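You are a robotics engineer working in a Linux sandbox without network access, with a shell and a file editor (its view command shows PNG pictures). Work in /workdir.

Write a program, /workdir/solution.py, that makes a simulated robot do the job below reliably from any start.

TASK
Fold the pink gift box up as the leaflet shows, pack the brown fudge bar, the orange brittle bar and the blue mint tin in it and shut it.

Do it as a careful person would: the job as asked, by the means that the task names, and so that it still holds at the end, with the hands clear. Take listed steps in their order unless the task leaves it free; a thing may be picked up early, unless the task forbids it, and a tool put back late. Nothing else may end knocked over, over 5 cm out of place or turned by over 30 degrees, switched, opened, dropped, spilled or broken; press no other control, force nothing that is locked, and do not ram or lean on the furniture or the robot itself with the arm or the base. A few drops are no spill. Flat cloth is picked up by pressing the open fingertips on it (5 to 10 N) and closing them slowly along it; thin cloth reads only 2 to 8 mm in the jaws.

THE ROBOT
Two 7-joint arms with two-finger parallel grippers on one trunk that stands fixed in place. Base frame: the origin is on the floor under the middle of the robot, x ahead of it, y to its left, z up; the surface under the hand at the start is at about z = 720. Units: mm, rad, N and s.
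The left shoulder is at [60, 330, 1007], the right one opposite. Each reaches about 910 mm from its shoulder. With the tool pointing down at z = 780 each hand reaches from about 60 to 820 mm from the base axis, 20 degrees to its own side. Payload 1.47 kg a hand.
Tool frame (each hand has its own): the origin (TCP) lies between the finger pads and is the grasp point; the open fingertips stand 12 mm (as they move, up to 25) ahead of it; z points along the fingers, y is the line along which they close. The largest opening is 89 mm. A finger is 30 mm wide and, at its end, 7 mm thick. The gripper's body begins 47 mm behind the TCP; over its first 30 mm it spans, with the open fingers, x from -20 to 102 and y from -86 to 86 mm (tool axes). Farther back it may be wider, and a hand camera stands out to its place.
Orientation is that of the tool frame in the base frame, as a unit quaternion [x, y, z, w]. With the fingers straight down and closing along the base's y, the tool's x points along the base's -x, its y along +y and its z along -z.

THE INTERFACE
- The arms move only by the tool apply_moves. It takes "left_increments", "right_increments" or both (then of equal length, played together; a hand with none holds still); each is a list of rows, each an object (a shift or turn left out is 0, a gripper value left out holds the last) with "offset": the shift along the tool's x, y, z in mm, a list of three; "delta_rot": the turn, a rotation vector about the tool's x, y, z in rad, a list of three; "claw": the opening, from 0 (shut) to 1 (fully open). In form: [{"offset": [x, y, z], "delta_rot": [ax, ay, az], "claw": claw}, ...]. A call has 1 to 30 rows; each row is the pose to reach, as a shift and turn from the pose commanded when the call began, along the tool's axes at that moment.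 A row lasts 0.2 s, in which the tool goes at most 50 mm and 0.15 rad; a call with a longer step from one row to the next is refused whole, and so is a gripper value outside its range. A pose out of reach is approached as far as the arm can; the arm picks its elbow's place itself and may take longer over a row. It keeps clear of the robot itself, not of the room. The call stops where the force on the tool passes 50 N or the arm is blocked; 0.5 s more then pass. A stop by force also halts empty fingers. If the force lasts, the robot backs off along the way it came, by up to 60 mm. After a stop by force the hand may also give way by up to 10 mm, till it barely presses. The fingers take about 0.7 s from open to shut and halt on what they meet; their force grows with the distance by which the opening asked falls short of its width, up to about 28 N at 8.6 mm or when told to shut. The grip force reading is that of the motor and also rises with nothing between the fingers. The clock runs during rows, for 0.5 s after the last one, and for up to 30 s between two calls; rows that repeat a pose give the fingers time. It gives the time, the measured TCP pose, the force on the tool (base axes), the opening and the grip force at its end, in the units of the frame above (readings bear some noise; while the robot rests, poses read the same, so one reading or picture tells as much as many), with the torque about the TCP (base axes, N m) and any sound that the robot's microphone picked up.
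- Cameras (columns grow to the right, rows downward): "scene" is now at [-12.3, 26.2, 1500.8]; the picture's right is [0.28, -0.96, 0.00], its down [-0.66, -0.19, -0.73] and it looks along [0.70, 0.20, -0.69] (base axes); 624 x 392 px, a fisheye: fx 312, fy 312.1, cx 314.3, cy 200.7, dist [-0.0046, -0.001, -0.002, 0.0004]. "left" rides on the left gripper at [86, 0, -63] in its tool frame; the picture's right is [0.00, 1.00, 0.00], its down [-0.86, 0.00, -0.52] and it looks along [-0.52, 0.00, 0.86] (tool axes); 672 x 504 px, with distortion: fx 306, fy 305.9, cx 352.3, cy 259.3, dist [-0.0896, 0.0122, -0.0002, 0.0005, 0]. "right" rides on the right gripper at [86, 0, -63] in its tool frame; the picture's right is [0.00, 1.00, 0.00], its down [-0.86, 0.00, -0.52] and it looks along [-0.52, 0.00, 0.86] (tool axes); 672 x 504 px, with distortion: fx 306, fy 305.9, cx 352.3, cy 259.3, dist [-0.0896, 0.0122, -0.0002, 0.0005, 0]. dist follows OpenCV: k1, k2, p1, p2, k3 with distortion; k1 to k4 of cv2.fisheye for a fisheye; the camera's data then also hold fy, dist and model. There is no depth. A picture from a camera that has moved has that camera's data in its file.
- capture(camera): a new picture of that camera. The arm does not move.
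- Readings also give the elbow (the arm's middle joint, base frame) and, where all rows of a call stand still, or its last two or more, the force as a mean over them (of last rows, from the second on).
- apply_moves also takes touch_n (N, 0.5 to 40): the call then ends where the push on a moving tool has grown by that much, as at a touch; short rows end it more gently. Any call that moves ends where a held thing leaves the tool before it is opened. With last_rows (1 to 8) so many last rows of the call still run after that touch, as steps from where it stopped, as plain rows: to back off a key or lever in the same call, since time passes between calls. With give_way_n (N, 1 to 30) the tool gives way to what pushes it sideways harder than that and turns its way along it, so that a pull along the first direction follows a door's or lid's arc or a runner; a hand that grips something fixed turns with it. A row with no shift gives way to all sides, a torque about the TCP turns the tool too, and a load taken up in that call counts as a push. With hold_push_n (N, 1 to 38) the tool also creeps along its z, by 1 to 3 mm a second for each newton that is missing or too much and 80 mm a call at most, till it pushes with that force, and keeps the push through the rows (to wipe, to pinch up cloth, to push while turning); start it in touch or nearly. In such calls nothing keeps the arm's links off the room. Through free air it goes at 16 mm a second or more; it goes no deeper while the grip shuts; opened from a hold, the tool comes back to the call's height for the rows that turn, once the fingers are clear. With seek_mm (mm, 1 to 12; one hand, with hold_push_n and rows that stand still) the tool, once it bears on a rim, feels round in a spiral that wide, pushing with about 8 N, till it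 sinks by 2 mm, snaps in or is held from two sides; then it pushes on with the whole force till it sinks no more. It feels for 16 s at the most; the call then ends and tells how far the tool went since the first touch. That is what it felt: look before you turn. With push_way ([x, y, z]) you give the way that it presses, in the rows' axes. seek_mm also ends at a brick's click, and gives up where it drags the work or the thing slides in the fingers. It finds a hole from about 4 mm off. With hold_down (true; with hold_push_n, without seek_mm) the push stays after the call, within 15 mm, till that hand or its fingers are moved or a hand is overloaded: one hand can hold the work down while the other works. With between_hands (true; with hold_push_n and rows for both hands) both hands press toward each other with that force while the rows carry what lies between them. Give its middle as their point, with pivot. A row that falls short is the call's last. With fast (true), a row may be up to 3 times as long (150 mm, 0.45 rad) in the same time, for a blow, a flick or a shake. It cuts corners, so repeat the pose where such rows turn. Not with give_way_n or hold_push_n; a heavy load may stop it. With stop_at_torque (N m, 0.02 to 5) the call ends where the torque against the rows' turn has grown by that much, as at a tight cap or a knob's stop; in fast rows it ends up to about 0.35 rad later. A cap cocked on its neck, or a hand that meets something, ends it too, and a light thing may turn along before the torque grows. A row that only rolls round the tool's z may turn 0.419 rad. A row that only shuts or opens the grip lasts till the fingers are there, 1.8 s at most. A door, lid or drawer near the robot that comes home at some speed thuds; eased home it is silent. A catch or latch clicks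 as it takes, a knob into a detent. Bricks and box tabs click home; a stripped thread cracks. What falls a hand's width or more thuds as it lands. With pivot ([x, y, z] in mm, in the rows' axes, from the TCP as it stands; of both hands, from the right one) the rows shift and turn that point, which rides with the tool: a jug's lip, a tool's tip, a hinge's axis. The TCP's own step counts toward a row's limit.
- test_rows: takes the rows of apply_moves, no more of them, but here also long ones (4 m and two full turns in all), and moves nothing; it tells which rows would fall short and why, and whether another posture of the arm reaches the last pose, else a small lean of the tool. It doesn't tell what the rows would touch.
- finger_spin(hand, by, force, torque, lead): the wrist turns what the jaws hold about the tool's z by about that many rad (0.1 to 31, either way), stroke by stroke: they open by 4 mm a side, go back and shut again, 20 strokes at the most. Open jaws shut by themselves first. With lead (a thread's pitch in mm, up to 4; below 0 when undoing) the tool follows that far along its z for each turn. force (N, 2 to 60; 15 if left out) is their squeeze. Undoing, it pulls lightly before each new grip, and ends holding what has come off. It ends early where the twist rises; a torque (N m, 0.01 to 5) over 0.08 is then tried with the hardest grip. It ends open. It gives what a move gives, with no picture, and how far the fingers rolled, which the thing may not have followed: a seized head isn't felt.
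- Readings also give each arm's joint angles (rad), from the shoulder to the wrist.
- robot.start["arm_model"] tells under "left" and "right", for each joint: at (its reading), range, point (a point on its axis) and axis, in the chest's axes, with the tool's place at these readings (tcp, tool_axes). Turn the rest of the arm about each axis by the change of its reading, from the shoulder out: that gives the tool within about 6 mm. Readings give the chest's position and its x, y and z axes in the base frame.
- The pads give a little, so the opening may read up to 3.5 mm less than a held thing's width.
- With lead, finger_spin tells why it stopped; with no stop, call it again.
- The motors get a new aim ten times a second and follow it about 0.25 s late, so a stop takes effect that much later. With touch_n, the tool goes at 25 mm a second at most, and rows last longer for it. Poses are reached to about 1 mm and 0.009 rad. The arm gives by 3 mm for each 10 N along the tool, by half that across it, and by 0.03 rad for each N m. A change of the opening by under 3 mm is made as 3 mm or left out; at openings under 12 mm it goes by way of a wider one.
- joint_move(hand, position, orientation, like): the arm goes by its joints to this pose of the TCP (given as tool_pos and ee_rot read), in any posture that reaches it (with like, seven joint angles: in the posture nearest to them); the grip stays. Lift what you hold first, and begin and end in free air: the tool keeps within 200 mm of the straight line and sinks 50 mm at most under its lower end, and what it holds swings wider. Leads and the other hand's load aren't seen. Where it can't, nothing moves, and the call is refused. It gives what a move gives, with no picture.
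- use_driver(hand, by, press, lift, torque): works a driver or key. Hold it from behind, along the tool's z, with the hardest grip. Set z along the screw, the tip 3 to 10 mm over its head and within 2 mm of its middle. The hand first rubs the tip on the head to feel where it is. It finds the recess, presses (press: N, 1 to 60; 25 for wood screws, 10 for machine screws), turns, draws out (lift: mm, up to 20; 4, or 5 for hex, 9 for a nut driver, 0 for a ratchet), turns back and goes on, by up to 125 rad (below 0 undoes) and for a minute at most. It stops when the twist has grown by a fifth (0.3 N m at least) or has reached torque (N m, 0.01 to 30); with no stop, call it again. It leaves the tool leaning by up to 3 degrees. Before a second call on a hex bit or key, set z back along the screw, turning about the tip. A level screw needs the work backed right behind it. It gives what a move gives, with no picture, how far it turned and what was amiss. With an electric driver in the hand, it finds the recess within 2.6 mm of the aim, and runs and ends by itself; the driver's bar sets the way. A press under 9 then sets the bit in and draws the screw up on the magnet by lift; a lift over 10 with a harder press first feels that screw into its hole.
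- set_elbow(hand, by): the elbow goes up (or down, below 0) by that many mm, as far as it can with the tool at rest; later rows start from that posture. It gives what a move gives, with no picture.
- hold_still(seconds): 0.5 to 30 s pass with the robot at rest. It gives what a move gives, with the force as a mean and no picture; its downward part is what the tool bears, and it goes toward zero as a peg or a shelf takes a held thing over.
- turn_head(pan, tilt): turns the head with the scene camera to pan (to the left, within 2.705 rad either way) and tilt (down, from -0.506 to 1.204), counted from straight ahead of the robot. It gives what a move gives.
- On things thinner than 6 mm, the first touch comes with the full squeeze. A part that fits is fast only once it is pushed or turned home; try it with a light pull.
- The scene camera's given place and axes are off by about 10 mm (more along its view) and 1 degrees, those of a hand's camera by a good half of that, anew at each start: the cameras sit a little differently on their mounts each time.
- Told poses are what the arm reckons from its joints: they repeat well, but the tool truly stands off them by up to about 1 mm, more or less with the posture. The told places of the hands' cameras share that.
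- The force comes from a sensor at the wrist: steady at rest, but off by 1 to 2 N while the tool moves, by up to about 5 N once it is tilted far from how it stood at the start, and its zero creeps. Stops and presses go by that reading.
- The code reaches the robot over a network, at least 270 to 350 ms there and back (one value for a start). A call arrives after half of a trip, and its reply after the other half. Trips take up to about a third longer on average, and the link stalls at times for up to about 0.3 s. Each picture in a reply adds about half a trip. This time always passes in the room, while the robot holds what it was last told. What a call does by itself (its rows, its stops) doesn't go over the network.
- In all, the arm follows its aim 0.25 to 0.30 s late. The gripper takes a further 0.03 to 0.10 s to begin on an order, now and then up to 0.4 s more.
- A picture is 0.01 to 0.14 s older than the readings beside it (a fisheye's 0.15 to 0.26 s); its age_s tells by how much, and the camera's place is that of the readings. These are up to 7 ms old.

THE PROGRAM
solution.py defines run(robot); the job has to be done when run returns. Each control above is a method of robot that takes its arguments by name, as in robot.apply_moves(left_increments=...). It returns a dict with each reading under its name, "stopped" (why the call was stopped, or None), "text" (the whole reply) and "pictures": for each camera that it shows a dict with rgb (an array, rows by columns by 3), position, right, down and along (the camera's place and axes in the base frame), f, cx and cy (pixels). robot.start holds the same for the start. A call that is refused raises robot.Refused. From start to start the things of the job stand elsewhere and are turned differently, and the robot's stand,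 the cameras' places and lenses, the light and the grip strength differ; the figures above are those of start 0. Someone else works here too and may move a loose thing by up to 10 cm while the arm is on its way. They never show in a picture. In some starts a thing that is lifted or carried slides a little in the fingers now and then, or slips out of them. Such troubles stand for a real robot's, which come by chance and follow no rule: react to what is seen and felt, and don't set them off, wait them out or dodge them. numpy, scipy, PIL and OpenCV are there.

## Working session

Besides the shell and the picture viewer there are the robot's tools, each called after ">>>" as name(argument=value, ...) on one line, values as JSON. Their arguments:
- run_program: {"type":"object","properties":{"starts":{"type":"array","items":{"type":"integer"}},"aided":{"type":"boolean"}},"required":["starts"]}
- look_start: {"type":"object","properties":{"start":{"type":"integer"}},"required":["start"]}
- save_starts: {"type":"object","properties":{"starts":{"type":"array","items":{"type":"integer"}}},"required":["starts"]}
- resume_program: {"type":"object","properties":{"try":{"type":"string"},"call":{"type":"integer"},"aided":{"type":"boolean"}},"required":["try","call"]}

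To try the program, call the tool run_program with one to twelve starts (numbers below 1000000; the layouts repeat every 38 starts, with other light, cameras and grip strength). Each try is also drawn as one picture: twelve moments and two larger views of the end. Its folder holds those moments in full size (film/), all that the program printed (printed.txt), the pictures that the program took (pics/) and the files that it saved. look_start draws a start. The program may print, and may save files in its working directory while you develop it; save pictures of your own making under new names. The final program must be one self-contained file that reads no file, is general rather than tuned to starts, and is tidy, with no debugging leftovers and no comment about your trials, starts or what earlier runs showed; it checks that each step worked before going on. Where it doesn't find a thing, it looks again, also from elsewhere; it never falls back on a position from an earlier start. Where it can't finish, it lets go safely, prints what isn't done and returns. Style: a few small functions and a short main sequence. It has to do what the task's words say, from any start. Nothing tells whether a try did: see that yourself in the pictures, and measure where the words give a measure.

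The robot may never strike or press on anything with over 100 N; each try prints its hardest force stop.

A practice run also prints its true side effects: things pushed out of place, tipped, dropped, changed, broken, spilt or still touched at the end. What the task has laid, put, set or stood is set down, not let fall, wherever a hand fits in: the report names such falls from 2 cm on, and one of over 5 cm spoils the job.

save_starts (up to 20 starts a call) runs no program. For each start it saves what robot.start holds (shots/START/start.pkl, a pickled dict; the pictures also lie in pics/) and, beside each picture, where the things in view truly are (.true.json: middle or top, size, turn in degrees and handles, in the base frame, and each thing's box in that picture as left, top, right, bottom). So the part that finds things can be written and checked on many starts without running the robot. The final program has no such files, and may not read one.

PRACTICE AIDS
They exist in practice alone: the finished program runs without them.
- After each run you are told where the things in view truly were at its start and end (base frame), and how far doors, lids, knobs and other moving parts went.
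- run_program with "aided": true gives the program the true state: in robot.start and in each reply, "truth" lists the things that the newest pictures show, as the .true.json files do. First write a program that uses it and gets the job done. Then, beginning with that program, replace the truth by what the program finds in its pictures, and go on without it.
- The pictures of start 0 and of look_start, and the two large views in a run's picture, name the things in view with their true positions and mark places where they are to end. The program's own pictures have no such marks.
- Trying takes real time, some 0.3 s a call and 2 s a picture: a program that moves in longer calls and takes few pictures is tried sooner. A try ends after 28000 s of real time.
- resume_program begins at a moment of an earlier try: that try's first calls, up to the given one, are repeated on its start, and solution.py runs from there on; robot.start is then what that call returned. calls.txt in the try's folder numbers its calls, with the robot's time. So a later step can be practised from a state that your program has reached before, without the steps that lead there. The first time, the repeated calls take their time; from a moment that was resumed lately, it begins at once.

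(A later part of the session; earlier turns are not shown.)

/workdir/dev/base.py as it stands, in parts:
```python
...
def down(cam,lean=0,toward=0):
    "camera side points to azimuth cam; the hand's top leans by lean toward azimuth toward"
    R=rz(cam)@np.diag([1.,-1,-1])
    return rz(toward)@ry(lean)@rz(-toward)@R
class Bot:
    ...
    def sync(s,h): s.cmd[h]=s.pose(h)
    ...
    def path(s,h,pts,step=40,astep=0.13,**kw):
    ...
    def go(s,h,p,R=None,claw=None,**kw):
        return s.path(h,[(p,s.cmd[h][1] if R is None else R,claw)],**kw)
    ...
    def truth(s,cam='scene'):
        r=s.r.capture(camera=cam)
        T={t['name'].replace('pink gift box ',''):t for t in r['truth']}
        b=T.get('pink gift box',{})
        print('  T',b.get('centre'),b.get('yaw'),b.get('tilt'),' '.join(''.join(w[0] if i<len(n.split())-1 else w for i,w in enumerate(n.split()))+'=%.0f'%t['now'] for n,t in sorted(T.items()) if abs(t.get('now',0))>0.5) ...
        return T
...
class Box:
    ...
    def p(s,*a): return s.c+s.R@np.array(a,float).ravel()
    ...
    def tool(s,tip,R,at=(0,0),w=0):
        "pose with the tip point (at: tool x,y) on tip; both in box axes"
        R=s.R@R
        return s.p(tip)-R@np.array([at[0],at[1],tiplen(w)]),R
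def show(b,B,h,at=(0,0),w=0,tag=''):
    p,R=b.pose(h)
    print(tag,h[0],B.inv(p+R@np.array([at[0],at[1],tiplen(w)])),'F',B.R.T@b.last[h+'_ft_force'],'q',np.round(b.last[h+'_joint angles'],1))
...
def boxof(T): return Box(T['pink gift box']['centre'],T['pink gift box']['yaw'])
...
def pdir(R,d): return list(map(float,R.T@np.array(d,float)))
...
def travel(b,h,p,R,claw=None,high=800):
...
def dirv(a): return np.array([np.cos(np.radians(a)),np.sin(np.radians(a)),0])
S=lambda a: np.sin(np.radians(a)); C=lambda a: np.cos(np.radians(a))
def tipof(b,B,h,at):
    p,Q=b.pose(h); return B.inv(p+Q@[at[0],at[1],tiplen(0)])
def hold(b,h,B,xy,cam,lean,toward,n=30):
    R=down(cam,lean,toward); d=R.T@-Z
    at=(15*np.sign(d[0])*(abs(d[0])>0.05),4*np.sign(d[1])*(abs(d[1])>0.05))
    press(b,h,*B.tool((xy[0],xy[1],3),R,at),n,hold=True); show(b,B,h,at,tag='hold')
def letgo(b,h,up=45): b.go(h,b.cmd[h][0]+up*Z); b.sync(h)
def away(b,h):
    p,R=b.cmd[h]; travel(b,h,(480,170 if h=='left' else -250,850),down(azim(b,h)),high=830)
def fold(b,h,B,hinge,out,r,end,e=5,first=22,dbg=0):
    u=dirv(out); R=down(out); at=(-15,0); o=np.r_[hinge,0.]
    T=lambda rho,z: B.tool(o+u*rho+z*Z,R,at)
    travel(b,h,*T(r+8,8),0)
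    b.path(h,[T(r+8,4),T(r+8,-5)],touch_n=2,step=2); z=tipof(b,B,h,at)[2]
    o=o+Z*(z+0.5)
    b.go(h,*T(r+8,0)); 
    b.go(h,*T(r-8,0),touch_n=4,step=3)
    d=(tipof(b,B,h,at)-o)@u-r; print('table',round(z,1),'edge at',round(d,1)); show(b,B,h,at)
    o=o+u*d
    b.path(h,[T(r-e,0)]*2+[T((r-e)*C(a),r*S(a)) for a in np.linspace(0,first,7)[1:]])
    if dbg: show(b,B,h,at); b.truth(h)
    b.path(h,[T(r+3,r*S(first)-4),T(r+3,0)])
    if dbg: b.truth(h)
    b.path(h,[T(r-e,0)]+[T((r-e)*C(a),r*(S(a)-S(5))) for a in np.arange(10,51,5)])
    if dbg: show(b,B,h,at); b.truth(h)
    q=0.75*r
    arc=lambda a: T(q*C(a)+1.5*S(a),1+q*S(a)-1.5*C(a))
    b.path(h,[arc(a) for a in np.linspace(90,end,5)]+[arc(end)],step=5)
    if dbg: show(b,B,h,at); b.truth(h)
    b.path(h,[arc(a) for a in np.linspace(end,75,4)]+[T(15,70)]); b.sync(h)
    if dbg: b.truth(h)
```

>>> resume_program(try="runs/015_start1", call=27, aided=true)

```text
start 1: the program ran to its end; ended at 137 s after 43 calls; force stops 0; side effects: none; picture: runs/017_start1/film.png
truly, at the start (base frame, mm): pink gift box middle [567.0, -147.0, 721.0], turned -163.0 degrees; brown fudge bar middle [399.0, -33.0, 728.0], turned 148.0 degrees; pink gift box inside top [568.0, -149.0, 723.0], turned -163.0 degrees; orange brittle bar middle [360.0, -276.0, 728.0], turned -175.0 degrees; blue mint tin middle [816.0, -320.0, 728.0], turned -125.0 degrees; pink gift box right back ear middle [493.0, -249.0, 721.0], turned to 0.0 degrees (shut 90.0, open 0.0); pink gift box right lid wing middle [524.0, -317.0, 721.0], turned to 0.0 degrees (shut 90.0, open 0.0); pink gift box right side middle [470.0, -177.0, 721.0], turned to -0.0 degrees (shut 90.0, open 0.0); pink gift box lid middle [610.0, -288.0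, 721.0], turned to 0.0 degrees (shut 90.0, open 0.0); pink gift box back wall middle [589.0, -220.0, 721.0], turned to 0.0 degrees (shut 90.0, open 0.0); pink gift box right front ear middle [448.0, -103.0, 721.0], turned to -0.0 degrees (shut 90.0, open 0.0); pink gift box lid flap middle [629.0, -352.0, 721.0], turned to 0.0 degrees (shut 90.0, open 0.0); pink gift box inner wall middle [532.0, -31.0, 721.0], turned to 0.0 degrees (shut 90.0, open 0.0); pink gift box wall top middle [538.0, -52.0, 721.0], turned to -0.0 degrees (shut 90.0, open 0.0); pink gift box front wall middle [545.0, -74.0, 721.0], turned to -0.0 degrees (shut 90.0, open 0.0); pink gift box left front ear middle [641.0, -44.0, 721.0], turned to -0.0 degrees (shut 90.0, open 0.0)
truly, at the end (base frame, mm): pink gift box middle [542.0, -37.0, 722.0], turned -179.0 degrees; brown fudge bar middle [720.0, 130.0, 728.0], turned -180.0 degrees; pink gift box inside top [542.0, -38.0, 723.0], turned -179.0 degrees; orange brittle bar middle [360.0, -276.0, 728.0], turned -175.0 degrees; blue mint tin middle [816.0, -320.0, 728.0], turned -125.0 degrees; pink gift box lid flap middle [545.0, -250.0, 722.0], turned to 0.0 degrees (shut 90.0, open 0.0); pink gift box right lid wing middle [453.0, -188.0, 722.0], turned to 0.0 degrees (shut 90.0, open 0.0); pink gift box lid middle [544.0, -184.0, 722.0], turned to -0.0 degrees (shut 90.0, open 0.0); pink gift box inner wall middle [540.0, 85.0, 722.0], turned to 0.0 degrees (shut 90.0, open 0.0); pink gift box wall top middle [541.0, 63.0, 722.0], turned to 0.0 degrees (shut 90.0, open 0.0); pink gift box right front ear middle [440.0, 39.0, 722.0], turned to 0.1 degrees (shut 90.0, open 0.0); pink gift box right back ear middle [442.0, -113.0, 722.0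], turned to 0.1 degrees (shut 90.0, open 0.0); pink gift box front wall middle [541.0, 40.0, 722.0], turned to 0.1 degrees (shut 90.0, open 0.0); pink gift box back wall middle [543.0, -113.0, 722.0], turned to 0.0 degrees (shut 90.0, open 0.0); pink gift box left lid wing middle [635.0, -185.0, 722.0], turned to 0.0 degrees (shut 90.0, open 0.0); pink gift box left front ear middle [642.0, 42.0, 722.0], turned to 0.1 degrees (shut 90.0, open 0.0)
truly, parts that move: pink gift box right back ear turns from 90 (shut) to 0 (open) degrees: 0 at the start, 0 to 0.1 on the way, 0.1 at the end; pink gift box right lid wing turns from 90 (shut) to 0 (open) degrees: 0 at the start, 0 to 0 on the way, 0 at the end; pink gift box right side turns from 90 (shut) to 0 (open) degrees: -0 at the start, -0 to 0.8 on the way, 0 at the end; pink gift box lid turns from 90 (shut) to 0 (open) degrees: 0 at the start, 0 to 0 on the way, -0 at the end; pink gift box back wall turns from 90 (shut) to 0 (open) degrees: 0 at the start, 0 to 0 on the way, 0 at the end; pink gift box right front ear turns from 90 (shut) to 0 (open) degrees: -0 at the start, -0 to 0.1 on the way, 0.1 at the end; pink gift box lid flap turns from 90 (shut) to 0 (open) degrees: 0 at the start, 0 to 0 on the way, 0 at the end; pink gift box inner wall turns from 90 (shut) to 0 (open) degrees: 0 at the start, 0 to 0 on the way, 0 at the end
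  T [537.0, -34.0, 722.0] -180.0 0 
hold l [34.1 -8.8  2.5] F [ 8.7 -6.1 26.6] q [ 0.2  0.6  0.4  2.   0.5  0.3 -1.5]
table 0.2 edge at 1.3
 r [-122.3   15.7    1. ] F [-2.2  0.3  0.1] q [ 0.5  1.  -0.   1.2  0.   1.   0.4]
 r [-114.    13.7   15. ] F [0.  0.4 0. ] q [ 0.5  0.9 -0.   1.2  0.   1.   0.4]
  T [539.0, -35.0, 721.0] -180.0 0 
  T [539.0, -35.0, 721.0] -180.0 0 
 r [-104.3   13.9   26.8] F [0.2 0.4 0. ] q [ 0.5  0.9 -0.   1.3  0.   1.   0.4]
  T [539.0, -35.0, 721.0] -180.0 0 
 r [-67.9  14.1  27.3] F [-0.3  0.   0. ] q [ 0.5  0.8 -0.   1.5  0.   0.9  0.4]
  T [539.0, -35.0, 721.0] -180.0 0 
  T [539.0, -35.0, 721.0] -180.0 0 
  T [539.0, -35.0, 722.0] -180.0 0 
hold l [-37.6  -8.8   2.8] F [ 9.7 -6.3 26.3] q [ 0.2  0.8  0.3  1.8  0.3  0.5 -1.4]
table 0.1 edge at -4.2
 r [116.8  15.    0.6] F [0.  0.5 0. ] q [ 0.6  0.4  0.1  2.3 -0.1  0.5 -2.4]
 r [109.9  15.2  15.4] F [ 0.   0.3 -0.3] q [ 0.6  0.3  0.1  2.3 -0.   0.5 -2.4]
  T [543.0, -37.0, 721.0] -180.0 0 rside=1
  T [543.0, -37.0, 721.0] -180.0 0 rside=1
 r [99.9 15.3 27.5] F [ 0.2  0.4 -0.2] q [ 0.6  0.3  0.1  2.3 -0.   0.5 -2.4]
  T [545.0, -38.0, 721.0] -179.0 0 
 r [63.2 15.5 27.4] F [-0.1  0.1 -0.4] q [ 0.5  0.4  0.1  2.2 -0.1  0.6 -2.5]
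  T [545.0, -38.0, 721.0] -179.0 0 
  T [545.0, -38.0, 721.0] -179.0 0 
  T [542.0, -37.0, 722.0] -179.0 0
```

```bash
cd /workdir && cat > dev/t1.py <<'EOF'
def probe(b,h,B,hinge,out,r,z0,emax,rise=False):
    u=dirv(out); R=down(out); at=(-15,0); o=np.r_[hinge,0.]
    T=lambda rho,z: B.tool(o+u*rho+z*Z,R,at)
    travel(b,h,*T(r+8,8),0,high=750)
    b.path(h,[T(r+8,4),T(r+8,-5)],touch_n=2,step=2); z=tipof(b,B,h,at)[2]
    o=o+Z*z
    b.go(h,*T(r+8,z0)); b.go(h,*T(r+2,z0))
    for e in range(0,emax+1):
        b.go(h,*T(r-e,z0)); print(e,tipof(b,B,h,at),B.R.T@b.last[h+'_ft_force'],end=' | ')
    print()
    if rise:
        for a in (3,6,9,12,16,20,24):
            b.go(h,*T((r-emax)*C(a),z0+r*S(a))); print(a,tipof(b,B,h,at),B.R.T@b.last[h+'_ft_force'],end=''); b.truth(h)
    b.go(h,*T(r+8,8)); b.sync(h)
def run(robot):
    b=Bot(robot)
    B=boxof(b.truth())
    hold(b,'left',B,(35,-10),90,25,270)
    B=boxof(b.truth())
    travel(b,'right',B.p(-150,15,100),B.R@down(180),0)
    probe(b,'right',B,(-81.5,15),180,39.5,0.8,6)
    probe(b,'right',B,(-81.5,15),180,39.5,-0.5,9)
    probe(b,'right',B,(-81.5,15),180,39.5,-0.5,3,True)
    b.truth()
EOF
cat dev/base.py dev/t1.py > solution.py
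```

```text
(no output)
```

>>> resume_program(try="runs/015_start1", call=27, aided=true)

```text
start 1: the program ran to its end; ended at 129 s after 57 calls; force stops 0; side effects: gift box is still touched; picture: runs/018_start1/film.png
truly, at the start (base frame, mm): pink gift box middle [567.0, -147.0, 721.0], turned -163.0 degrees; brown fudge bar middle [399.0, -33.0, 728.0], turned 148.0 degrees; pink gift box inside top [568.0, -149.0, 723.0], turned -163.0 degrees; orange brittle bar middle [360.0, -276.0, 728.0], turned -175.0 degrees; blue mint tin middle [816.0, -320.0, 728.0], turned -125.0 degrees; pink gift box right back ear middle [493.0, -249.0, 721.0], turned to 0.0 degrees (shut 90.0, open 0.0); pink gift box right lid wing middle [524.0, -317.0, 721.0], turned to 0.0 degrees (shut 90.0, open 0.0); pink gift box right side middle [470.0, -177.0, 721.0], turned to -0.0 degrees (shut 90.0, open 0.0); pink gift box lid middle [610.0, -288.0, 721.0], turned to 0.0 degrees (shut 90.0, open 0.0); pink gift box back wall middle [589.0, -220.0, 721.0], turned to 0.0 degrees (shut 90.0, open 0.0); pink gift box right front ear middle [448.0, -103.0, 721.0], turned to -0.0 degrees (shut 90.0, open 0.0); pink gift box lid flap middle [629.0, -352.0, 721.0], turned to 0.0 degrees (shut 90.0, open 0.0); pink gift box inner wall middle [532.0, -31.0, 721.0], turned to 0.0 degrees (shut 90.0, open 0.0); pink gift box wall top middle [538.0, -52.0, 721.0], turned to -0.0 degrees (shut 90.0, open 0.0); pink gift box front wall middle [545.0, -74.0, 721.0], turned to -0.0 degrees (shut 90.0, open 0.0); pink gift box left front ear middle [641.0, -44.0, 721.0], turned to -0.0 degrees (shut 90.0, open 0.0)
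truly, at the end (base frame, mm): pink gift box middle [539.0, -38.0, 721.0], turned 179.0 degrees; brown fudge bar middle [720.0, 130.0, 728.0], turned -180.0 degrees; pink gift box inside top [539.0, -39.0, 723.0], turned 179.0 degrees; orange brittle bar middle [360.0, -276.0, 728.0], turned -175.0 degrees; pink gift box left side middle [640.0, -39.0, 724.0], turned to 7.4 degrees (shut 90.0, open 0.0); pink gift box right side middle [438.0, -36.0, 722.0], turned to 0.1 degrees (shut 90.0, open 0.0); pink gift box left back ear middle [639.0, -115.0, 724.0], turned to 0.1 degrees (shut 90.0, open 0.0); pink gift box front wall middle [541.0, 38.0, 722.0], turned to 0.0 degrees (shut 90.0, open 0.0); pink gift box back wall middle [538.0, -114.0, 722.0], turned to 0.0 degrees (shut 90.0, open 0.0); pink gift box right front ear middle [440.0, 41.0, 722.0], turned to 0.1 degrees (shut 90.0, open 0.0); pink gift box left front ear middle [641.0, 38.0, 724.0], turned to 0.1 degrees (shut 90.0, open 0.0); pink gift box wall top middle [541.0, 61.0, 722.0], turned to 0.0 degrees (shut 90.0, open 0.0); pink gift box right back ear middle [438.0, -112.0, 722.0], turned to 0.1 degrees (shut 90.0, open 0.0); pink gift box inner wall middle [541.0, 84.0, 722.0], turned to 0.0 degrees (shut 90.0, open 0.0); pink gift box left lid wing middle [628.0, -189.0, 722.0], turned to 0.0 degrees (shut 90.0, open 0.0); pink gift box lid middle [537.0, -185.0, 722.0], turned to -0.0 degrees (shut 90.0, open 0.0)
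truly, parts that move: pink gift box right back ear turns from 90 (shut) to 0 (open) degrees: 0 at the start, 0 to 0.1 on the way, 0.1 at the end; pink gift box right lid wing turns from 90 (shut) to 0 (open) degrees: 0 at the start, 0 to 0 on the way, 0 at the end; pink gift box right side turns from 90 (shut) to 0 (open) degrees: -0 at the start, -0 to 0.1 on the way, 0.1 at the end; pink gift box lid turns from 90 (shut) to 0 (open) degrees: 0 at the start, 0 to 0 on the way, -0 at the end; pink gift box back wall turns from 90 (shut) to 0 (open) degrees: 0 at the start, 0 to 0 on the way, 0 at the end; pink gift box right front ear turns from 90 (shut) to 0 (open) degrees: -0 at the start, -0 to 0.1 on the way, 0.1 at the end; pink gift box lid flap turns from 90 (shut) to 0 (open) degrees: 0 at the start, 0 to 0 on the way, 0 at the end; pink gift box inner wall turns from 90 (shut) to 0 (open) degrees: 0 at the start, 0 to 0 on the way, 0 at the end
  T [537.0, -34.0, 722.0] -180.0 0 
hold l [33.7 -8.7  2.5] F [10.4 -7.4 28.7] q [ 0.2  0.6  0.4  2.   0.5  0.3 -1.4]
  T [538.0, -35.0, 721.0] -180.0 0 
0 [-121.7   15.     1. ] [-0.1  0.5 -0.2] | 1 [-121.4   15.4    1.9] [-3.6 -0.7 -0.3] | 2 [-121.4   15.5    2. ] [-3.6 -0.1 -0.3] | 3 [-121.4   15.6    2.2] [-6.2 -0.5 -0.4] | 4 [-121.6   15.9    2.6] [-6.4 -0.6 -0.3] | 5 [-121.3   15.9    3.6] [-8.7 -1.5 -0.7] | 6 [-121.2   16.2    4.1] [-10.3  -1.3  -0.6] | 
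0 [-121.9   15.4   -0.2] [-2.9  0.8  0.5] | 1 [-121.9   15.4   -0.2] [-4.7  0.7  0. ] | 2 [-122.    15.5   -0. ] [-6.2 -0.5 -0.1] | 3 [-121.9   15.2    0.9] [-7.5 -0.4  0. ] | 4 [-121.9   15.3    0.9] [-8.7 -0.3 -0.2] | 5 [-121.9   15.9    2.2] [-10.4  -1.1  -0.5] | 6 [-121.7   16.2    2.7] [-12.   -1.2  -0.8] | 7 [-121.5   16.6    2.8] [-13.   -0.9  -0.9] | 8 [-121.3   17.     3.6] [-14.1  -0.7  -0.9] | 9 [-120.9   17.7    3.6] [-14.6   0.3  -0.5] | 
0 [-121.8   15.     0. ] [-1.9  0.3  1.2] | 1 [-121.8   15.     0.1] [-5.2 -1.   0. ] | 2 [-121.8   15.1    0.7] [-6.7 -0.8  0. ] | 3 [-121.7   15.1    1.4] [-7.8 -0.6 -0.3] | 
3 [-121.6   15.2    2.9] [-8.2 -1.  -1.2]  T [540.0, -37.0, 721.0] 179.0 0 lside=5
6 [-121.2   15.6    4.2] [-8.2 -1.  -1.3]  T [539.0, -37.0, 721.0] 179.0 0 lside=7
9 [-121.1   15.7    6.1] [-8.3 -1.1 -1.8]  T [539.0, -37.0, 721.0] 179.0 0 lside=10
12 [-120.7   15.8    7.7] [-8.4 -1.1 -2. ]  T [539.0, -38.0, 721.0] 179.0 0 lside=12
16 [-120.2   16.2   10.2] [-8.4  0.  -2.3]  T [539.0, -38.0, 721.0] 179.0 0 lside=16
20 [-119.2   16.1   13.1] [-7.8  0.1 -1.8]  T [539.0, -38.0, 721.0] 179.0 0 lside=20
24 [-118.5   16.3   15.5] [-7.   0.3 -1.4]  T [539.0, -38.0, 721.0] 179.0 0 lside=24
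  T [539.0, -38.0, 721.0] 179.0 0 lside=7
```

```bash
cd /workdir && python - <<'EOF'
s=open('dev/base.py').read()
s=s.replace("o=o+Z*(z+0.5)\n    b.go(h,*T(r+8,0)); \n    b.go(h,*T(r-8,0),touch_n=4,step=3)","o=o+Z*(z-0.6)\n    b.go(h,*T(r-12,0),touch_n=6,step=3)")
s=s.replace("def fold(b,h,B,hinge,out,r,end,e=5,first=22,dbg=0)","def fold(b,h,B,hinge,out,r,end,e=6,first=26,dbg=0)")
s=s.replace("b.path(h,[T(r-e,0)]*2+[T((r-e)*C(a),r*S(a)) for a in np.linspace(0,first,7)[1:]])","b.path(h,[T(r-e,0)]*3+[T((r-e)*C(a),r*S(a)) for a in np.linspace(0,first,9)[1:]])")
s=s.replace("b.path(h,[T(r-e,0)]+[T((r-e)","b.path(h,[T(r-e,0)]*3+[T((r-e)")
open('dev/base.py','w').write(s)
EOF
cat > dev/t1.py <<'EOF'
def run(robot):
    b=Bot(robot)
    B=boxof(b.truth())
    hold(b,'left',B,(35,-10),90,25,270)
    fold(b,'right',B,(-81.5,15),180,39.5,122,dbg=1)
    away(b,'right'); letgo(b,'left')
    B=boxof(b.truth())
    hold(b,'left',B,(-35,-10),90,25,270)
    travel(b,'right',B.p(136,200,110),B.R@down(0))
    fold(b,'right',B,(81.5,15),0,39.5,122,dbg=1)
    away(b,'right'); letgo(b,'left'); away(b,'left')
    b.truth()
EOF
cat dev/base.py dev/t1.py > solution.py
```

```text
(no output)
```

>>> resume_program(try="runs/015_start1", call=27, aided=true)

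```text
start 1: the program ran to its end; ended at 137 s after 41 calls; force stops 0; side effects: none; picture: runs/019_start1/film.png
truly, at the start (base frame, mm): pink gift box middle [567.0, -147.0, 721.0], turned -163.0 degrees; brown fudge bar middle [399.0, -33.0, 728.0], turned 148.0 degrees; pink gift box inside top [568.0, -149.0, 723.0], turned -163.0 degrees; orange brittle bar middle [360.0, -276.0, 728.0], turned -175.0 degrees; blue mint tin middle [816.0, -320.0, 728.0], turned -125.0 degrees; pink gift box right back ear middle [493.0, -249.0, 721.0], turned to 0.0 degrees (shut 90.0, open 0.0); pink gift box right lid wing middle [524.0, -317.0, 721.0], turned to 0.0 degrees (shut 90.0, open 0.0); pink gift box right side middle [470.0, -177.0, 721.0], turned to -0.0 degrees (shut 90.0, open 0.0); pink gift box lid middle [610.0, -288.0, 721.0], turned to 0.0 degrees (shut 90.0, open 0.0); pink gift box back wall middle [589.0, -220.0, 721.0], turned to 0.0 degrees (shut 90.0, open 0.0); pink gift box right front ear middle [448.0, -103.0, 721.0], turned to -0.0 degrees (shut 90.0, open 0.0); pink gift box lid flap middle [629.0, -352.0, 721.0], turned to 0.0 degrees (shut 90.0, open 0.0); pink gift box inner wall middle [532.0, -31.0, 721.0], turned to 0.0 degrees (shut 90.0, open 0.0); pink gift box wall top middle [538.0, -52.0, 721.0], turned to -0.0 degrees (shut 90.0, open 0.0); pink gift box front wall middle [545.0, -74.0, 721.0], turned to -0.0 degrees (shut 90.0, open 0.0); pink gift box left front ear middle [641.0, -44.0, 721.0], turned to -0.0 degrees (shut 90.0, open 0.0)
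truly, at the end (base frame, mm): pink gift box middle [543.0, -37.0, 722.0], turned -179.0 degrees; brown fudge bar middle [720.0, 130.0, 728.0], turned -180.0 degrees; pink gift box inside top [543.0, -39.0, 723.0], turned -179.0 degrees; orange brittle bar middle [360.0, -276.0, 728.0], turned -175.0 degrees; blue mint tin middle [816.0, -320.0, 728.0], turned -125.0 degrees; pink gift box lid flap middle [547.0, -251.0, 722.0], turned to 0.0 degrees (shut 90.0, open 0.0); pink gift box right lid wing middle [455.0, -189.0, 722.0], turned to 0.0 degrees (shut 90.0, open 0.0); pink gift box lid middle [546.0, -185.0, 722.0], turned to -0.0 degrees (shut 90.0, open 0.0); pink gift box inner wall middle [541.0, 84.0, 722.0], turned to 0.0 degrees (shut 90.0, open 0.0); pink gift box wall top middle [541.0, 62.0, 722.0], turned to 0.0 degrees (shut 90.0, open 0.0); pink gift box right front ear middle [441.0, 38.0, 722.0], turned to 0.1 degrees (shut 90.0, open 0.0); pink gift box right back ear middle [443.0, -115.0, 722.0], turned to 0.1 degrees (shut 90.0, open 0.0); pink gift box front wall middle [542.0, 39.0, 722.0], turned to 0.0 degrees (shut 90.0, open 0.0); pink gift box back wall middle [544.0, -114.0, 722.0], turned to 0.0 degrees (shut 90.0, open 0.0); pink gift box left lid wing middle [637.0, -185.0, 722.0], turned to 0.0 degrees (shut 90.0, open 0.0); pink gift box left front ear middle [632.0, 42.0, 739.0], turned to 0.1 degrees (shut 90.0, open 0.0)
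truly, parts that move: pink gift box right back ear turns from 90 (shut) to 0 (open) degrees: 0 at the start, 0 to 0.1 on the way, 0.1 at the end; pink gift box right lid wing turns from 90 (shut) to 0 (open) degrees: 0 at the start, 0 to 0 on the way, 0 at the end; pink gift box right side turns from 90 (shut) to 0 (open) degrees: -0 at the start, -0 to 0.8 on the way, 0 at the end; pink gift box lid turns from 90 (shut) to 0 (open) degrees: 0 at the start, 0 to 0 on the way, -0 at the end; pink gift box back wall turns from 90 (shut) to 0 (open) degrees: 0 at the start, 0 to 0 on the way, 0 at the end; pink gift box right front ear turns from 90 (shut) to 0 (open) degrees: -0 at the start, -0 to 0.1 on the way, 0.1 at the end; pink gift box lid flap turns from 90 (shut) to 0 (open) degrees: 0 at the start, 0 to 0 on the way, 0 at the end; pink gift box inner wall turns from 90 (shut) to 0 (open) degrees: 0 at the start, 0 to 0 on the way, 0 at the end
  T [537.0, -34.0, 722.0] -180.0 0 
hold l [33.5 -9.2  2.7] F [ 9.2 -7.1 28.5] q [ 0.2  0.6  0.4  2.   0.5  0.3 -1.5]
table 0.1 edge at 1.6
 r [-122.6   15.8    0.5] F [-2.4  0.2  0. ] q [ 0.5  1.  -0.   1.2  0.   1.   0.4]
 r [-118.1   16.4   18.3] F [-8.9  0.6  0. ] q [ 0.5  0.9 -0.   1.2  0.   1.   0.4]
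  T [539.0, -36.0, 721.0] 180.0 0 lside=28
  T [539.0, -36.0, 721.0] 180.0 0 lside=10
 r [-106.4   16.1   25.8] F [-4.2 -0.5  0. ] q [ 0.5  0.9 -0.   1.3  0.   1.   0.4]
  T [539.0, -36.0, 721.0] 180.0 0 lside=56
 r [-70.6  16.5  26.9] F [-3.7 -0.1  0.1] q [ 0.5  0.8 -0.   1.5  0.   0.9  0.4]
  T [539.0, -36.0, 721.0] 180.0 0 lside=120
  T [539.0, -36.0, 721.0] 180.0 0 lside=63
  T [539.0, -35.0, 722.0] 180.0 0 lside=63
hold l [-36.7  -8.5   2.7] F [ 9.7 -5.2 26. ] q [ 0.2  0.8  0.3  1.8  0.3  0.5 -1.4]
table 0.1 edge at -3.5
 r [117.5  14.4   0. ] F [-0.1  0.7  1.7] q [ 0.6  0.3  0.   2.3 -0.   0.5 -2.4]
 r [108.3  15.5  16.4] F [-0.   0.4 -0.1] q [ 0.6  0.3  0.   2.3 -0.   0.5 -2.4]
  T [543.0, -38.0, 721.0] -180.0 0 lside=63 rside=1
  T [543.0, -38.0, 721.0] -180.0 0 lside=63 rside=1
 r [100.3  15.3  26. ] F [-0.   0.1 -0.3] q [ 0.6  0.3  0.1  2.3 -0.   0.6 -2.5]
  T [545.0, -39.0, 721.0] -179.0 0 lside=63
 r [64.2 15.4 26.1] F [-0.1  0.2 -0.3] q [ 0.6  0.4  0.1  2.2 -0.   0.6 -2.5]
  T [545.0, -39.0, 721.0] -179.0 0 lside=63
  T [545.0, -39.0, 721.0] -179.0 0 lside=63
  T [543.0, -37.0, 722.0] -179.0 0
```

```bash
cd /workdir && python - <<'EOF'
s=open('dev/base.py').read()
s=s.replace("""n,hold=True); show(b,B,h,at,tag='hold')""","""n,hold=True)
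    f=np.array(b.last[h+'_ft_force'])*(1,1,0); p,R=b.cmd[h]
    b.path(h,[(p+f/1.6,R)]*4,hold_push_n=n,push_way=pdir(R,-Z),hold_down=True); show(b,B,h,at,tag='hold')""")
s=s.replace("""    b.path(h,[arc(a) for a in np.linspace(end,75,4)]+[T(15,70)]); b.sync(h)""","""    for w in waits:
        b.path(h,[arc(a) for a in np.linspace(end,55,4)]); b.truth(h)
        b.path(h,[arc(a) for a in np.linspace(55,end,5)]); b.r.hold_still(seconds=w); print('held',w)
    b.path(h,[arc(a) for a in np.linspace(end,75,4)]+[T(15,70)]); b.sync(h)""").replace("first=26,dbg=0","first=26,dbg=0,waits=()")
open('dev/base.py','w').write(s)
EOF
cat > dev/t1.py <<'EOF'
def run(robot):
    b=Bot(robot)
    B=boxof(b.truth())
    hold(b,'left',B,(35,-10),90,25,270)
    fold(b,'right',B,(-81.5,15),180,39.5,122,dbg=0,waits=(0.5,2,5,10))
    b.truth()
    away(b,'right'); letgo(b,'left')
    B=boxof(b.truth())
    hold(b,'left',B,(-35,-10),90,25,270)
    travel(b,'right',B.p(136,200,110),B.R@down(0))
    fold(b,'right',B,(81.5,15),0,39.5,122,dbg=1)
    away(b,'right'); letgo(b,'left'); away(b,'left')
    b.truth(); robot.hold_still(seconds=30); b.truth()
EOF
cat dev/base.py dev/t1.py > solution.py
```

```text
(no output)
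```

>>> resume_program(try="runs/015_start1", call=27, aided=true)

```text
start 1: the program ran to its end; ended at 206 s after 57 calls; force stops 0; side effects: none; picture: runs/020_start1/film.png
truly, at the start (base frame, mm): pink gift box middle [567.0, -147.0, 721.0], turned -163.0 degrees; brown fudge bar middle [399.0, -33.0, 728.0], turned 148.0 degrees; pink gift box inside top [568.0, -149.0, 723.0], turned -163.0 degrees; orange brittle bar middle [360.0, -276.0, 728.0], turned -175.0 degrees; blue mint tin middle [816.0, -320.0, 728.0], turned -125.0 degrees; pink gift box right back ear middle [493.0, -249.0, 721.0], turned to 0.0 degrees (shut 90.0, open 0.0); pink gift box right lid wing middle [524.0, -317.0, 721.0], turned to 0.0 degrees (shut 90.0, open 0.0); pink gift box right side middle [470.0, -177.0, 721.0], turned to -0.0 degrees (shut 90.0, open 0.0); pink gift box lid middle [610.0, -288.0, 721.0], turned to 0.0 degrees (shut 90.0, open 0.0); pink gift box back wall middle [589.0, -220.0, 721.0], turned to 0.0 degrees (shut 90.0, open 0.0); pink gift box right front ear middle [448.0, -103.0, 721.0], turned to -0.0 degrees (shut 90.0, open 0.0); pink gift box lid flap middle [629.0, -352.0, 721.0], turned to 0.0 degrees (shut 90.0, open 0.0); pink gift box inner wall middle [532.0, -31.0, 721.0], turned to 0.0 degrees (shut 90.0, open 0.0); pink gift box wall top middle [538.0, -52.0, 721.0], turned to -0.0 degrees (shut 90.0, open 0.0); pink gift box front wall middle [545.0, -74.0, 721.0], turned to -0.0 degrees (shut 90.0, open 0.0); pink gift box left front ear middle [641.0, -44.0, 721.0], turned to -0.0 degrees (shut 90.0, open 0.0)
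truly, at the end (base frame, mm): pink gift box middle [534.0, -31.0, 722.0], turned -180.0 degrees; brown fudge bar middle [720.0, 130.0, 728.0], turned -180.0 degrees; pink gift box inside top [534.0, -32.0, 723.0], turned -180.0 degrees; orange brittle bar middle [360.0, -276.0, 728.0], turned -175.0 degrees; blue mint tin middle [816.0, -320.0, 728.0], turned -125.0 degrees; pink gift box lid flap middle [535.0, -245.0, 721.0], turned to 0.0 degrees (shut 90.0, open 0.0); pink gift box right lid wing middle [443.0, -181.0, 722.0], turned to 0.0 degrees (shut 90.0, open 0.0); pink gift box lid middle [534.0, -178.0, 722.0], turned to -0.0 degrees (shut 90.0, open 0.0); pink gift box inner wall middle [533.0, 91.0, 722.0], turned to 0.0 degrees (shut 90.0, open 0.0); pink gift box wall top middle [533.0, 68.0, 722.0], turned to 0.0 degrees (shut 90.0, open 0.0); pink gift box right front ear middle [432.0, 46.0, 722.0], turned to 0.1 degrees (shut 90.0, open 0.0); pink gift box front wall middle [533.0, 46.0, 722.0], turned to 0.0 degrees (shut 90.0, open 0.0); pink gift box right back ear middle [433.0, -107.0, 722.0], turned to 0.1 degrees (shut 90.0, open 0.0); pink gift box back wall middle [534.0, -107.0, 722.0], turned to -0.0 degrees (shut 90.0, open 0.0); pink gift box left lid wing middle [625.0, -180.0, 722.0], turned to 0.0 degrees (shut 90.0, open 0.0); pink gift box left front ear middle [620.0, 47.0, 740.0], turned to 0.1 degrees (shut 90.0, open 0.0)
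truly, parts that move: pink gift box right back ear turns from 90 (shut) to 0 (open) degrees: 0 at the start, 0 to 0.1 on the way, 0.1 at the end; pink gift box right lid wing turns from 90 (shut) to 0 (open) degrees: 0 at the start, 0 to 0 on the way, 0 at the end; pink gift box right side turns from 90 (shut) to 0 (open) degrees: -0 at the start, -0 to 0.1 on the way, 0.1 at the end; pink gift box lid turns from 90 (shut) to 0 (open) degrees: 0 at the start, 0 to 0 on the way, -0 at the end; pink gift box back wall turns from 90 (shut) to 0 (open) degrees: 0 at the start, 0 to 0 on the way, -0 at the end; pink gift box right front ear turns from 90 (shut) to 0 (open) degrees: -0 at the start, -0 to 0.1 on the way, 0.1 at the end; pink gift box lid flap turns from 90 (shut) to 0 (open) degrees: 0 at the start, 0 to 0 on the way, 0 at the end; pink gift box inner wall turns from 90 (shut) to 0 (open) degrees: 0 at the start, 0 to 0 on the way, 0 at the end
  T [537.0, -34.0, 722.0] -180.0 0 
hold l [34.  -8.9  2.4] F [ 1.8  0.8 30.8] q [ 0.2  0.6  0.4  2.1  0.5  0.3 -1.5]
table 0.0 edge at 0.5
 r [-121.5   15.4    0.2] F [-2.4 -0.2  0. ] q [ 0.5  1.  -0.   1.2  0.   1.   0.4]
  T [538.0, -35.0, 721.0] 180.0 0 lside=66
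held 0.5
  T [538.0, -35.0, 721.0] 180.0 0 lside=67
held 2
  T [538.0, -35.0, 721.0] 180.0 0 lside=71
held 5
  T [538.0, -35.0, 721.0] 180.0 0 lside=71
held 10
  T [538.0, -35.0, 721.0] 180.0 0 lside=73
  T [535.0, -32.0, 722.0] 180.0 0 lside=73
hold l [-37.2  -8.5   2.6] F [ 2.3 -0.1 30.1] q [ 0.2  0.7  0.4  1.8  0.4  0.4 -1.4]
table 0.4 edge at 8.1
 r [129.1  15.6   0.6] F [ 0.1  0.3 -0.5] q [ 0.6  0.3  0.1  2.4 -0.1  0.4 -2.4]
 r [119.   14.6  16.7] F [ 0.3  0.1 -0.4] q [ 0.6  0.3  0.1  2.3 -0.1  0.5 -2.4]
  T [537.0, -33.0, 721.0] 180.0 0 lside=73
  T [537.0, -33.0, 721.0] 180.0 0 lside=73
 r [110.7  14.6  26.2] F [ 0.2  0.  -0.4] q [ 0.6  0.3  0.1  2.3 -0.1  0.5 -2.4]
  T [538.0, -33.0, 721.0] 180.0 0 lside=73
 r [74.4 14.7 25.9] F [ 0.1  0.1 -0.3] q [ 0.5  0.4  0.1  2.2 -0.1  0.6 -2.5]
  T [538.0, -33.0, 721.0] 180.0 0 lside=73
  T [538.0, -33.0, 721.0] 180.0 0 lside=73
  T [534.0, -31.0, 722.0] -180.0 0 
  T [534.0, -31.0, 722.0] -180.0 0
```

```bash
cd /workdir
python - <<'EOF'
s=open('dev/base.py').read()
s=s[:s.index('def fold')]+'''def fold(b,h,B,hinge,out,r,ends,e=6,first=26,dbg=0,wait=1):
    u=dirv(out); R=down(out); at=(-15,0); o=np.r_[hinge,0.]
    T=lambda rho,z: B.tool(o+u*rho+z*Z,R,at)
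    travel(b,h,*T(r+8,8),0)
    b.path(h,[T(r+8,4),T(r+8,-5)],touch_n=2,step=2); z=tipof(b,B,h,at)[2]
    o=o+Z*z
    b.path(h,[T(r+8,1.2),T(r-12,1.2)],touch_n=3,step=2.5)
    d=(tipof(b,B,h,at)-o)@u-r; print('table',round(z,1),'edge at',round(d,1)); show(b,B,h,at)
    o=o+u*d-0.6*Z
    b.path(h,[T(r+1.5,1),T(r+1.5,0),T(r+1.5,0)]+[T(r-e,0)]*3+[T((r-e)*C(a),r*S(a)) for a in np.linspace(0,first,9)[1:]])
    if dbg: show(b,B,h,at); b.truth(h)
    b.path(h,[T(r+3,r*S(first)-4),T(r+3,0)])
    if dbg: b.truth(h)
    b.path(h,[T(r-e,0)]*3+[T((r-e)*C(a),r*(S(a)-S(5))) for a in np.arange(10,51,5)])
    if dbg: show(b,B,h,at); b.truth(h)
    q=0.75*r
    arc=lambda a: T(q*C(a)+1.5*S(a),2+q*S(a)-1.5*C(a))
    for end in ends:
        b.path(h,[arc(a) for a in np.linspace(90,end,7)]+[arc(end)]*int(wait*5),step=5)
        show(b,B,h,at); b.truth(h)
        b.path(h,[arc(a) for a in np.linspace(end,90,5)]+[T(r+2,q)],step=8); b.truth(h)
    b.go(h,*T(r+2,70)); b.sync(h)
'''
open('dev/base.py','w').write(s)
EOF
cat > dev/t1.py <<'EOF'
def run(robot):
    b=Bot(robot)
    B=boxof(b.truth())
    hold(b,'left',B,(35,-10),90,25,270)
    fold(b,'right',B,(-81.5,15),180,39.5,(90,120,135,150,165,175))
    away(b,'right'); letgo(b,'left')
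    B=boxof(b.truth())
    hold(b,'left',B,(-35,-10),90,25,270)
    travel(b,'right',B.p(136,200,110),B.R@down(0))
    fold(b,'right',B,(81.5,15),0,39.5,(170,170),dbg=1)
    away(b,'right'); letgo(b,'left'); away(b,'left')
    b.truth('right'); robot.hold_still(seconds=30); b.truth('right'); b.truth('left')
EOF
cat dev/base.py dev/t1.py > solution.py
```

```text
(no output)
```

>>> resume_program(try="runs/015_start1", call=27, aided=true)

```text
start 1: the program ran to its end; ended at 243 s after 69 calls; force stops 0; side effects: none; picture: runs/021_start1/film.png
truly, at the start (base frame, mm): pink gift box middle [567.0, -147.0, 721.0], turned -163.0 degrees; brown fudge bar middle [399.0, -33.0, 728.0], turned 148.0 degrees; pink gift box inside top [568.0, -149.0, 723.0], turned -163.0 degrees; orange brittle bar middle [360.0, -276.0, 728.0], turned -175.0 degrees; blue mint tin middle [816.0, -320.0, 728.0], turned -125.0 degrees; pink gift box right back ear middle [493.0, -249.0, 721.0], turned to 0.0 degrees (shut 90.0, open 0.0); pink gift box right lid wing middle [524.0, -317.0, 721.0], turned to 0.0 degrees (shut 90.0, open 0.0); pink gift box right side middle [470.0, -177.0, 721.0], turned to -0.0 degrees (shut 90.0, open 0.0); pink gift box lid middle [610.0, -288.0, 721.0], turned to 0.0 degrees (shut 90.0, open 0.0); pink gift box back wall middle [589.0, -220.0, 721.0], turned to 0.0 degrees (shut 90.0, open 0.0); pink gift box right front ear middle [448.0, -103.0, 721.0], turned to -0.0 degrees (shut 90.0, open 0.0); pink gift box lid flap middle [629.0, -352.0, 721.0], turned to 0.0 degrees (shut 90.0, open 0.0); pink gift box inner wall middle [532.0, -31.0, 721.0], turned to 0.0 degrees (shut 90.0, open 0.0); pink gift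 box wall top middle [538.0, -52.0, 721.0], turned to -0.0 degrees (shut 90.0, open 0.0); pink gift box front wall middle [545.0, -74.0, 721.0], turned to -0.0 degrees (shut 90.0, open 0.0); pink gift box left front ear middle [641.0, -44.0, 721.0], turned to -0.0 degrees (shut 90.0, open 0.0)
truly, at the end (base frame, mm): pink gift box middle [533.0, -30.0, 721.0], turned -179.0 degrees; brown fudge bar middle [720.0, 130.0, 728.0], turned -180.0 degrees; pink gift box inside top [533.0, -32.0, 723.0], turned -179.0 degrees; orange brittle bar middle [360.0, -276.0, 728.0], turned -175.0 degrees; blue mint tin middle [816.0, -320.0, 728.0], turned -125.0 degrees; pink gift box lid flap middle [535.0, -244.0, 722.0], turned to 0.0 degrees (shut 90.0, open 0.0); pink gift box right lid wing middle [444.0, -181.0, 722.0], turned to 0.0 degrees (shut 90.0, open 0.0); pink gift box lid middle [535.0, -177.0, 722.0], turned to -0.0 degrees (shut 90.0, open 0.0); pink gift box inner wall middle [532.0, 92.0, 722.0], turned to 0.0 degrees (shut 90.0, open 0.0); pink gift box wall top middle [532.0, 69.0, 722.0], turned to 0.0 degrees (shut 90.0, open 0.0); pink gift box right front ear middle [435.0, 41.0, 741.0], turned to -40.7 degrees (shut 90.0, open 0.0); pink gift box front wall middle [532.0, 46.0, 722.0], turned to 0.0 degrees (shut 90.0, open 0.0); pink gift box right back ear middle [438.0, -101.0, 741.0], turned to -40.7 degrees (shut 90.0, open 0.0); pink gift box back wall middle [534.0, -106.0, 722.0], turned to 0.0 degrees (shut 90.0, open 0.0); pink gift box left lid wing middle [626.0, -179.0, 722.0], turned to 0.0 degrees (shut 90.0, open 0.0); pink gift box right side middle [452.0, -31.0, 741.0], turned to 91.7 degrees (shut 90.0, open 0.0)
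truly, parts that move: pink gift box right back ear turns from 90 (shut) to 0 (open) degrees: 0 at the start, -75.8 to 0.1 on the way, -40.7 at the end; pink gift box right lid wing turns from 90 (shut) to 0 (open) degrees: 0 at the start, 0 to 0 on the way, 0 at the end; pink gift box right side turns from 90 (shut) to 0 (open) degrees: -0 at the start, -0 to 159.7 on the way, 91.7 at the end; pink gift box lid turns from 90 (shut) to 0 (open) degrees: 0 at the start, 0 to 0 on the way, -0 at the end; pink gift box back wall turns from 90 (shut) to 0 (open) degrees: 0 at the start, 0 to 0 on the way, 0 at the end; pink gift box right front ear turns from 90 (shut) to 0 (open) degrees: -0 at the start, -75.8 to 0.1 on the way, -40.7 at the end; pink gift box lid flap turns from 90 (shut) to 0 (open) degrees: 0 at the start, 0 to 0 on the way, 0 at the end; pink gift box inner wall turns from 90 (shut) to 0 (open) degrees: 0 at the start, 0 to 0 on the way, 0 at the end
  T [537.0, -34.0, 722.0] -180.0 0 
hold l [33.8 -9.9  2.6] F [ 1.2  1.5 28.7] q [ 0.2  0.6  0.4  2.1  0.5  0.3 -1.5]
table 0.2 edge at 0.3
 r [-121.3   14.7    2.9] F [1.  1.  2.5] q [ 0.5  1.  -0.   1.2  0.   1.   0.4]
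 r [-83.7  14.7  29.7] F [0.2 0.2 0.1] q [ 0.5  0.8 -0.   1.4  0.   0.9  0.4]
  T [538.0, -35.0, 721.0] 180.0 0 
  T [538.0, -35.0, 721.0] 180.0 0 
 r [-68.6  14.9  26.8] F [ 0.   0.3 -0.1] q [ 0.5  0.8 -0.   1.5  0.   0.9  0.4]
  T [538.0, -35.0, 721.0] 180.0 0 
  T [538.0, -35.0, 721.0] 180.0 0 
 r [-62.2  14.3  22.2] F [ 0.   0.7 -0.1] q [ 0.5  0.8 -0.   1.5  0.   0.8  0.5]
  T [538.0, -35.0, 721.0] 180.0 0 
  T [538.0, -35.0, 721.0] 180.0 0 
 r [-57.2  15.   16. ] F [0.  0.5 0.1] q [ 0.5  0.8 -0.   1.6  0.   0.8  0.5]
  T [538.0, -35.0, 721.0] 180.0 0 
  T [538.0, -35.0, 721.0] 180.0 0 
 r [-53.8  14.6   9.8] F [-0.3  0.2 -0.1] q [ 0.5  0.8 -0.   1.6  0.   0.8  0.5]
  T [538.0, -35.0, 721.0] 180.0 0 
  T [538.0, -35.0, 721.0] 180.0 0 
 r [-52.6  14.8   4.8] F [-0.1  0.3 -0.1] q [ 0.5  0.8 -0.   1.6  0.   0.8  0.5]
  T [538.0, -35.0, 721.0] 180.0 0 
  T [538.0, -35.0, 721.0] 180.0 0 
  T [535.0, -32.0, 721.0] 180.0 0 
hold l [-36.6  -8.1   2.5] F [ 2.3  0.  30. ] q [ 0.2  0.7  0.4  1.8  0.4  0.4 -1.4]
table 0.1 edge at -2.0
 r [119.   15.4   1. ] F [ 0.2  0.2 -0.6] q [ 0.6  0.3  0.1  2.4 -0.1  0.4 -2.4]
 r [116.5  14.7  13.2] F [ 8.9 -0.3 -1.6] q [ 0.6  0.3  0.1  2.3 -0.1  0.5 -2.4]
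  T [537.0, -33.0, 721.0] 180.0 0 rside=20
  T [537.0, -33.0, 721.0] 180.0 0 rside=4
 r [104.5  14.4  25.7] F [7.8 1.  3.5] q [ 0.6  0.3  0.1  2.3 -0.1  0.6 -2.4]
  T [537.0, -33.0, 721.0] -180.0 0 rside=52
 r [52.4 14.2 12.2] F [ 8.9  3.3 12.8] q [ 0.5  0.4  0.1  2.1 -0.1  0.6 -2.5]
  T [538.0, -33.0, 721.0] -180.0 0 rbear=-74 rfear=-75 rside=160
  T [538.0, -33.0, 721.0] -180.0 0 rbear=-37 rfear=-37 rside=85
 r [51.5 14.8 12.6] F [ 8.7  3.5 12. ] q [ 0.5  0.4  0.1  2.1 -0.1  0.6 -2.5]
  T [538.0, -33.0, 721.0] -180.0 0 rbear=-76 rfear=-76 rside=160
  T [538.0, -33.0, 721.0] -180.0 0 rbear=-41 rfear=-41 rside=92
  T [533.0, -30.0, 721.0] -179.0 0 rbear=-41 rfear=-41 rside=92
  T [533.0, -30.0, 721.0] -179.0 0 rbear=-41 rfear=-41 rside=92
  T [533.0, -30.0, 721.0] -179.0 0 rbear=-41 rfear=-41 rside=92
```

```bash
cd /workdir
python - <<'EOF'
s=open('dev/base.py').read()
s=s[:s.index('def fold')]+'''def raise_(b,h,B,hinge,out,r,n=11,first=28,dbg=0):
    u=dirv(out); R=down(out); at=(-15,0); o=np.r_[hinge,0.]
    T=lambda rho,z: B.tool(o+u*rho+z*Z,R,at)
    travel(b,h,*T(r+7,8),0)
    b.path(h,[T(r+7,4),T(r+7,-5)],touch_n=2,step=2); z=tipof(b,B,h,at)[2]
    o=o+Z*(z-0.5)
    b.path(h,[T(r+7,0)]*9,hold_push_n=n,push_way=[-1,0,0])
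    d=(tipof(b,B,h,at)-o)@u-r; print('table',round(z,1),'edge at',round(d,1),end=''); show(b,B,h,at)
    o=o+u*d; e=n/1.6
    b.cmd[h]=T(r-e,0)
    b.path(h,[T(r*C(a)-e,r*S(a)) for a in np.linspace(0,first,9)[1:]])
    if dbg: show(b,B,h,at); b.truth(h)
    b.path(h,[T(r+4,r*S(first)-4),T(r+4,3)]); b.sync(h)
    if dbg: b.truth(h)
    b.path(h,[T(r+1,0)]+[T(r-e,0)]*3+[T((r-e)*C(a),r*(S(a)-S(5))) for a in np.arange(10,51,5)])
    if dbg: show(b,B,h,at); b.truth(h)
    return T
def fold(b,h,B,hinge,out,r,ends,wait=1,**kw):
    T=raise_(b,h,B,hinge,out,r,**kw); at=(-15,0)
    q=0.75*r
    arc=lambda a: T(q*C(a)+1.5*S(a),2+q*S(a)-1.5*C(a))
    for end in ends:
        b.path(h,[arc(a) for a in np.linspace(90,end,7)]+[arc(end)]*int(wait*5),step=5)
        show(b,B,h,at); b.truth(h)
        b.path(h,[arc(a) for a in np.linspace(end,90,5)]+[T(r+2,q)],step=8); b.truth(h)
    b.go(h,*T(r+2,70)); b.sync(h)
def ear(b,h,B,sx,sy,ends,wait=1,q=33):
    R=down(180); o=np.array([81.5*sx,53.2*sy,6])
    def P(f,z=0):
        d=np.array([-sx*S(f),sy*C(f),0]); n=np.array([-sx*C(f),-sy*S(f),0])
        return B.tool(o+q*d-n*(1.5+15*abs(n[0])+4*abs(n[1]))+z*Z,R)
    travel(b,h,*P(-75,45),0)
    b.go(h,*P(-75)); f0=-75
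    for end in ends:
        b.path(h,[P(f) for f in np.linspace(f0,end,int((end-f0)/14)+2)]+[P(end)]*int(wait*5)); show(b,B,h); b.truth(h)
        f0=20
        b.path(h,[P(f) for f in np.linspace(end,f0,8)]); b.truth(h)
    b.go(h,*P(f0,50)); b.sync(h)
'''
open('dev/base.py','w').write(s)
EOF
cat > dev/t1.py <<'EOF'
def run(robot):
    b=Bot(robot)
    B=boxof(b.truth())
    hold(b,'left',B,(35,-10),90,25,270)
    fold(b,'right',B,(-81.5,15),180,39.5,(90,120,135,150,165),dbg=1)
    away(b,'right'); letgo(b,'left')
    B=boxof(b.truth())
    hold(b,'left',B,(-35,-10),90,25,270)
    travel(b,'right',B.p(136,200,110),B.R@down(0))
    fold(b,'right',B,(81.5,15),0,39.5,(165,),dbg=1,wait=4)
    away(b,'right'); letgo(b,'left')
    B=boxof(b.truth())
    hold(b,'left',B,(0,-85),90,20,270,15)
    ear(b,'right',B,1,1,(120,165))
    ear(b,'right',B,-1,1,(175,),wait=3)
    away(b,'right'); letgo(b,'left'); away(b,'left')
    B=boxof(b.truth())
    hold(b,'right',B,(0,110),270,20,90,15)
    ear(b,'left',B,1,-1,(175,))
    ear(b,'left',B,-1,-1,(185,),wait=3)
    b.go('left',B.p(0,-60,160)); b.truth('left')
    away(b,'left'); letgo(b,'right'); away(b,'right'); b.truth()
EOF
cat dev/base.py dev/t1.py > solution.py
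```

```text
(no output)
```

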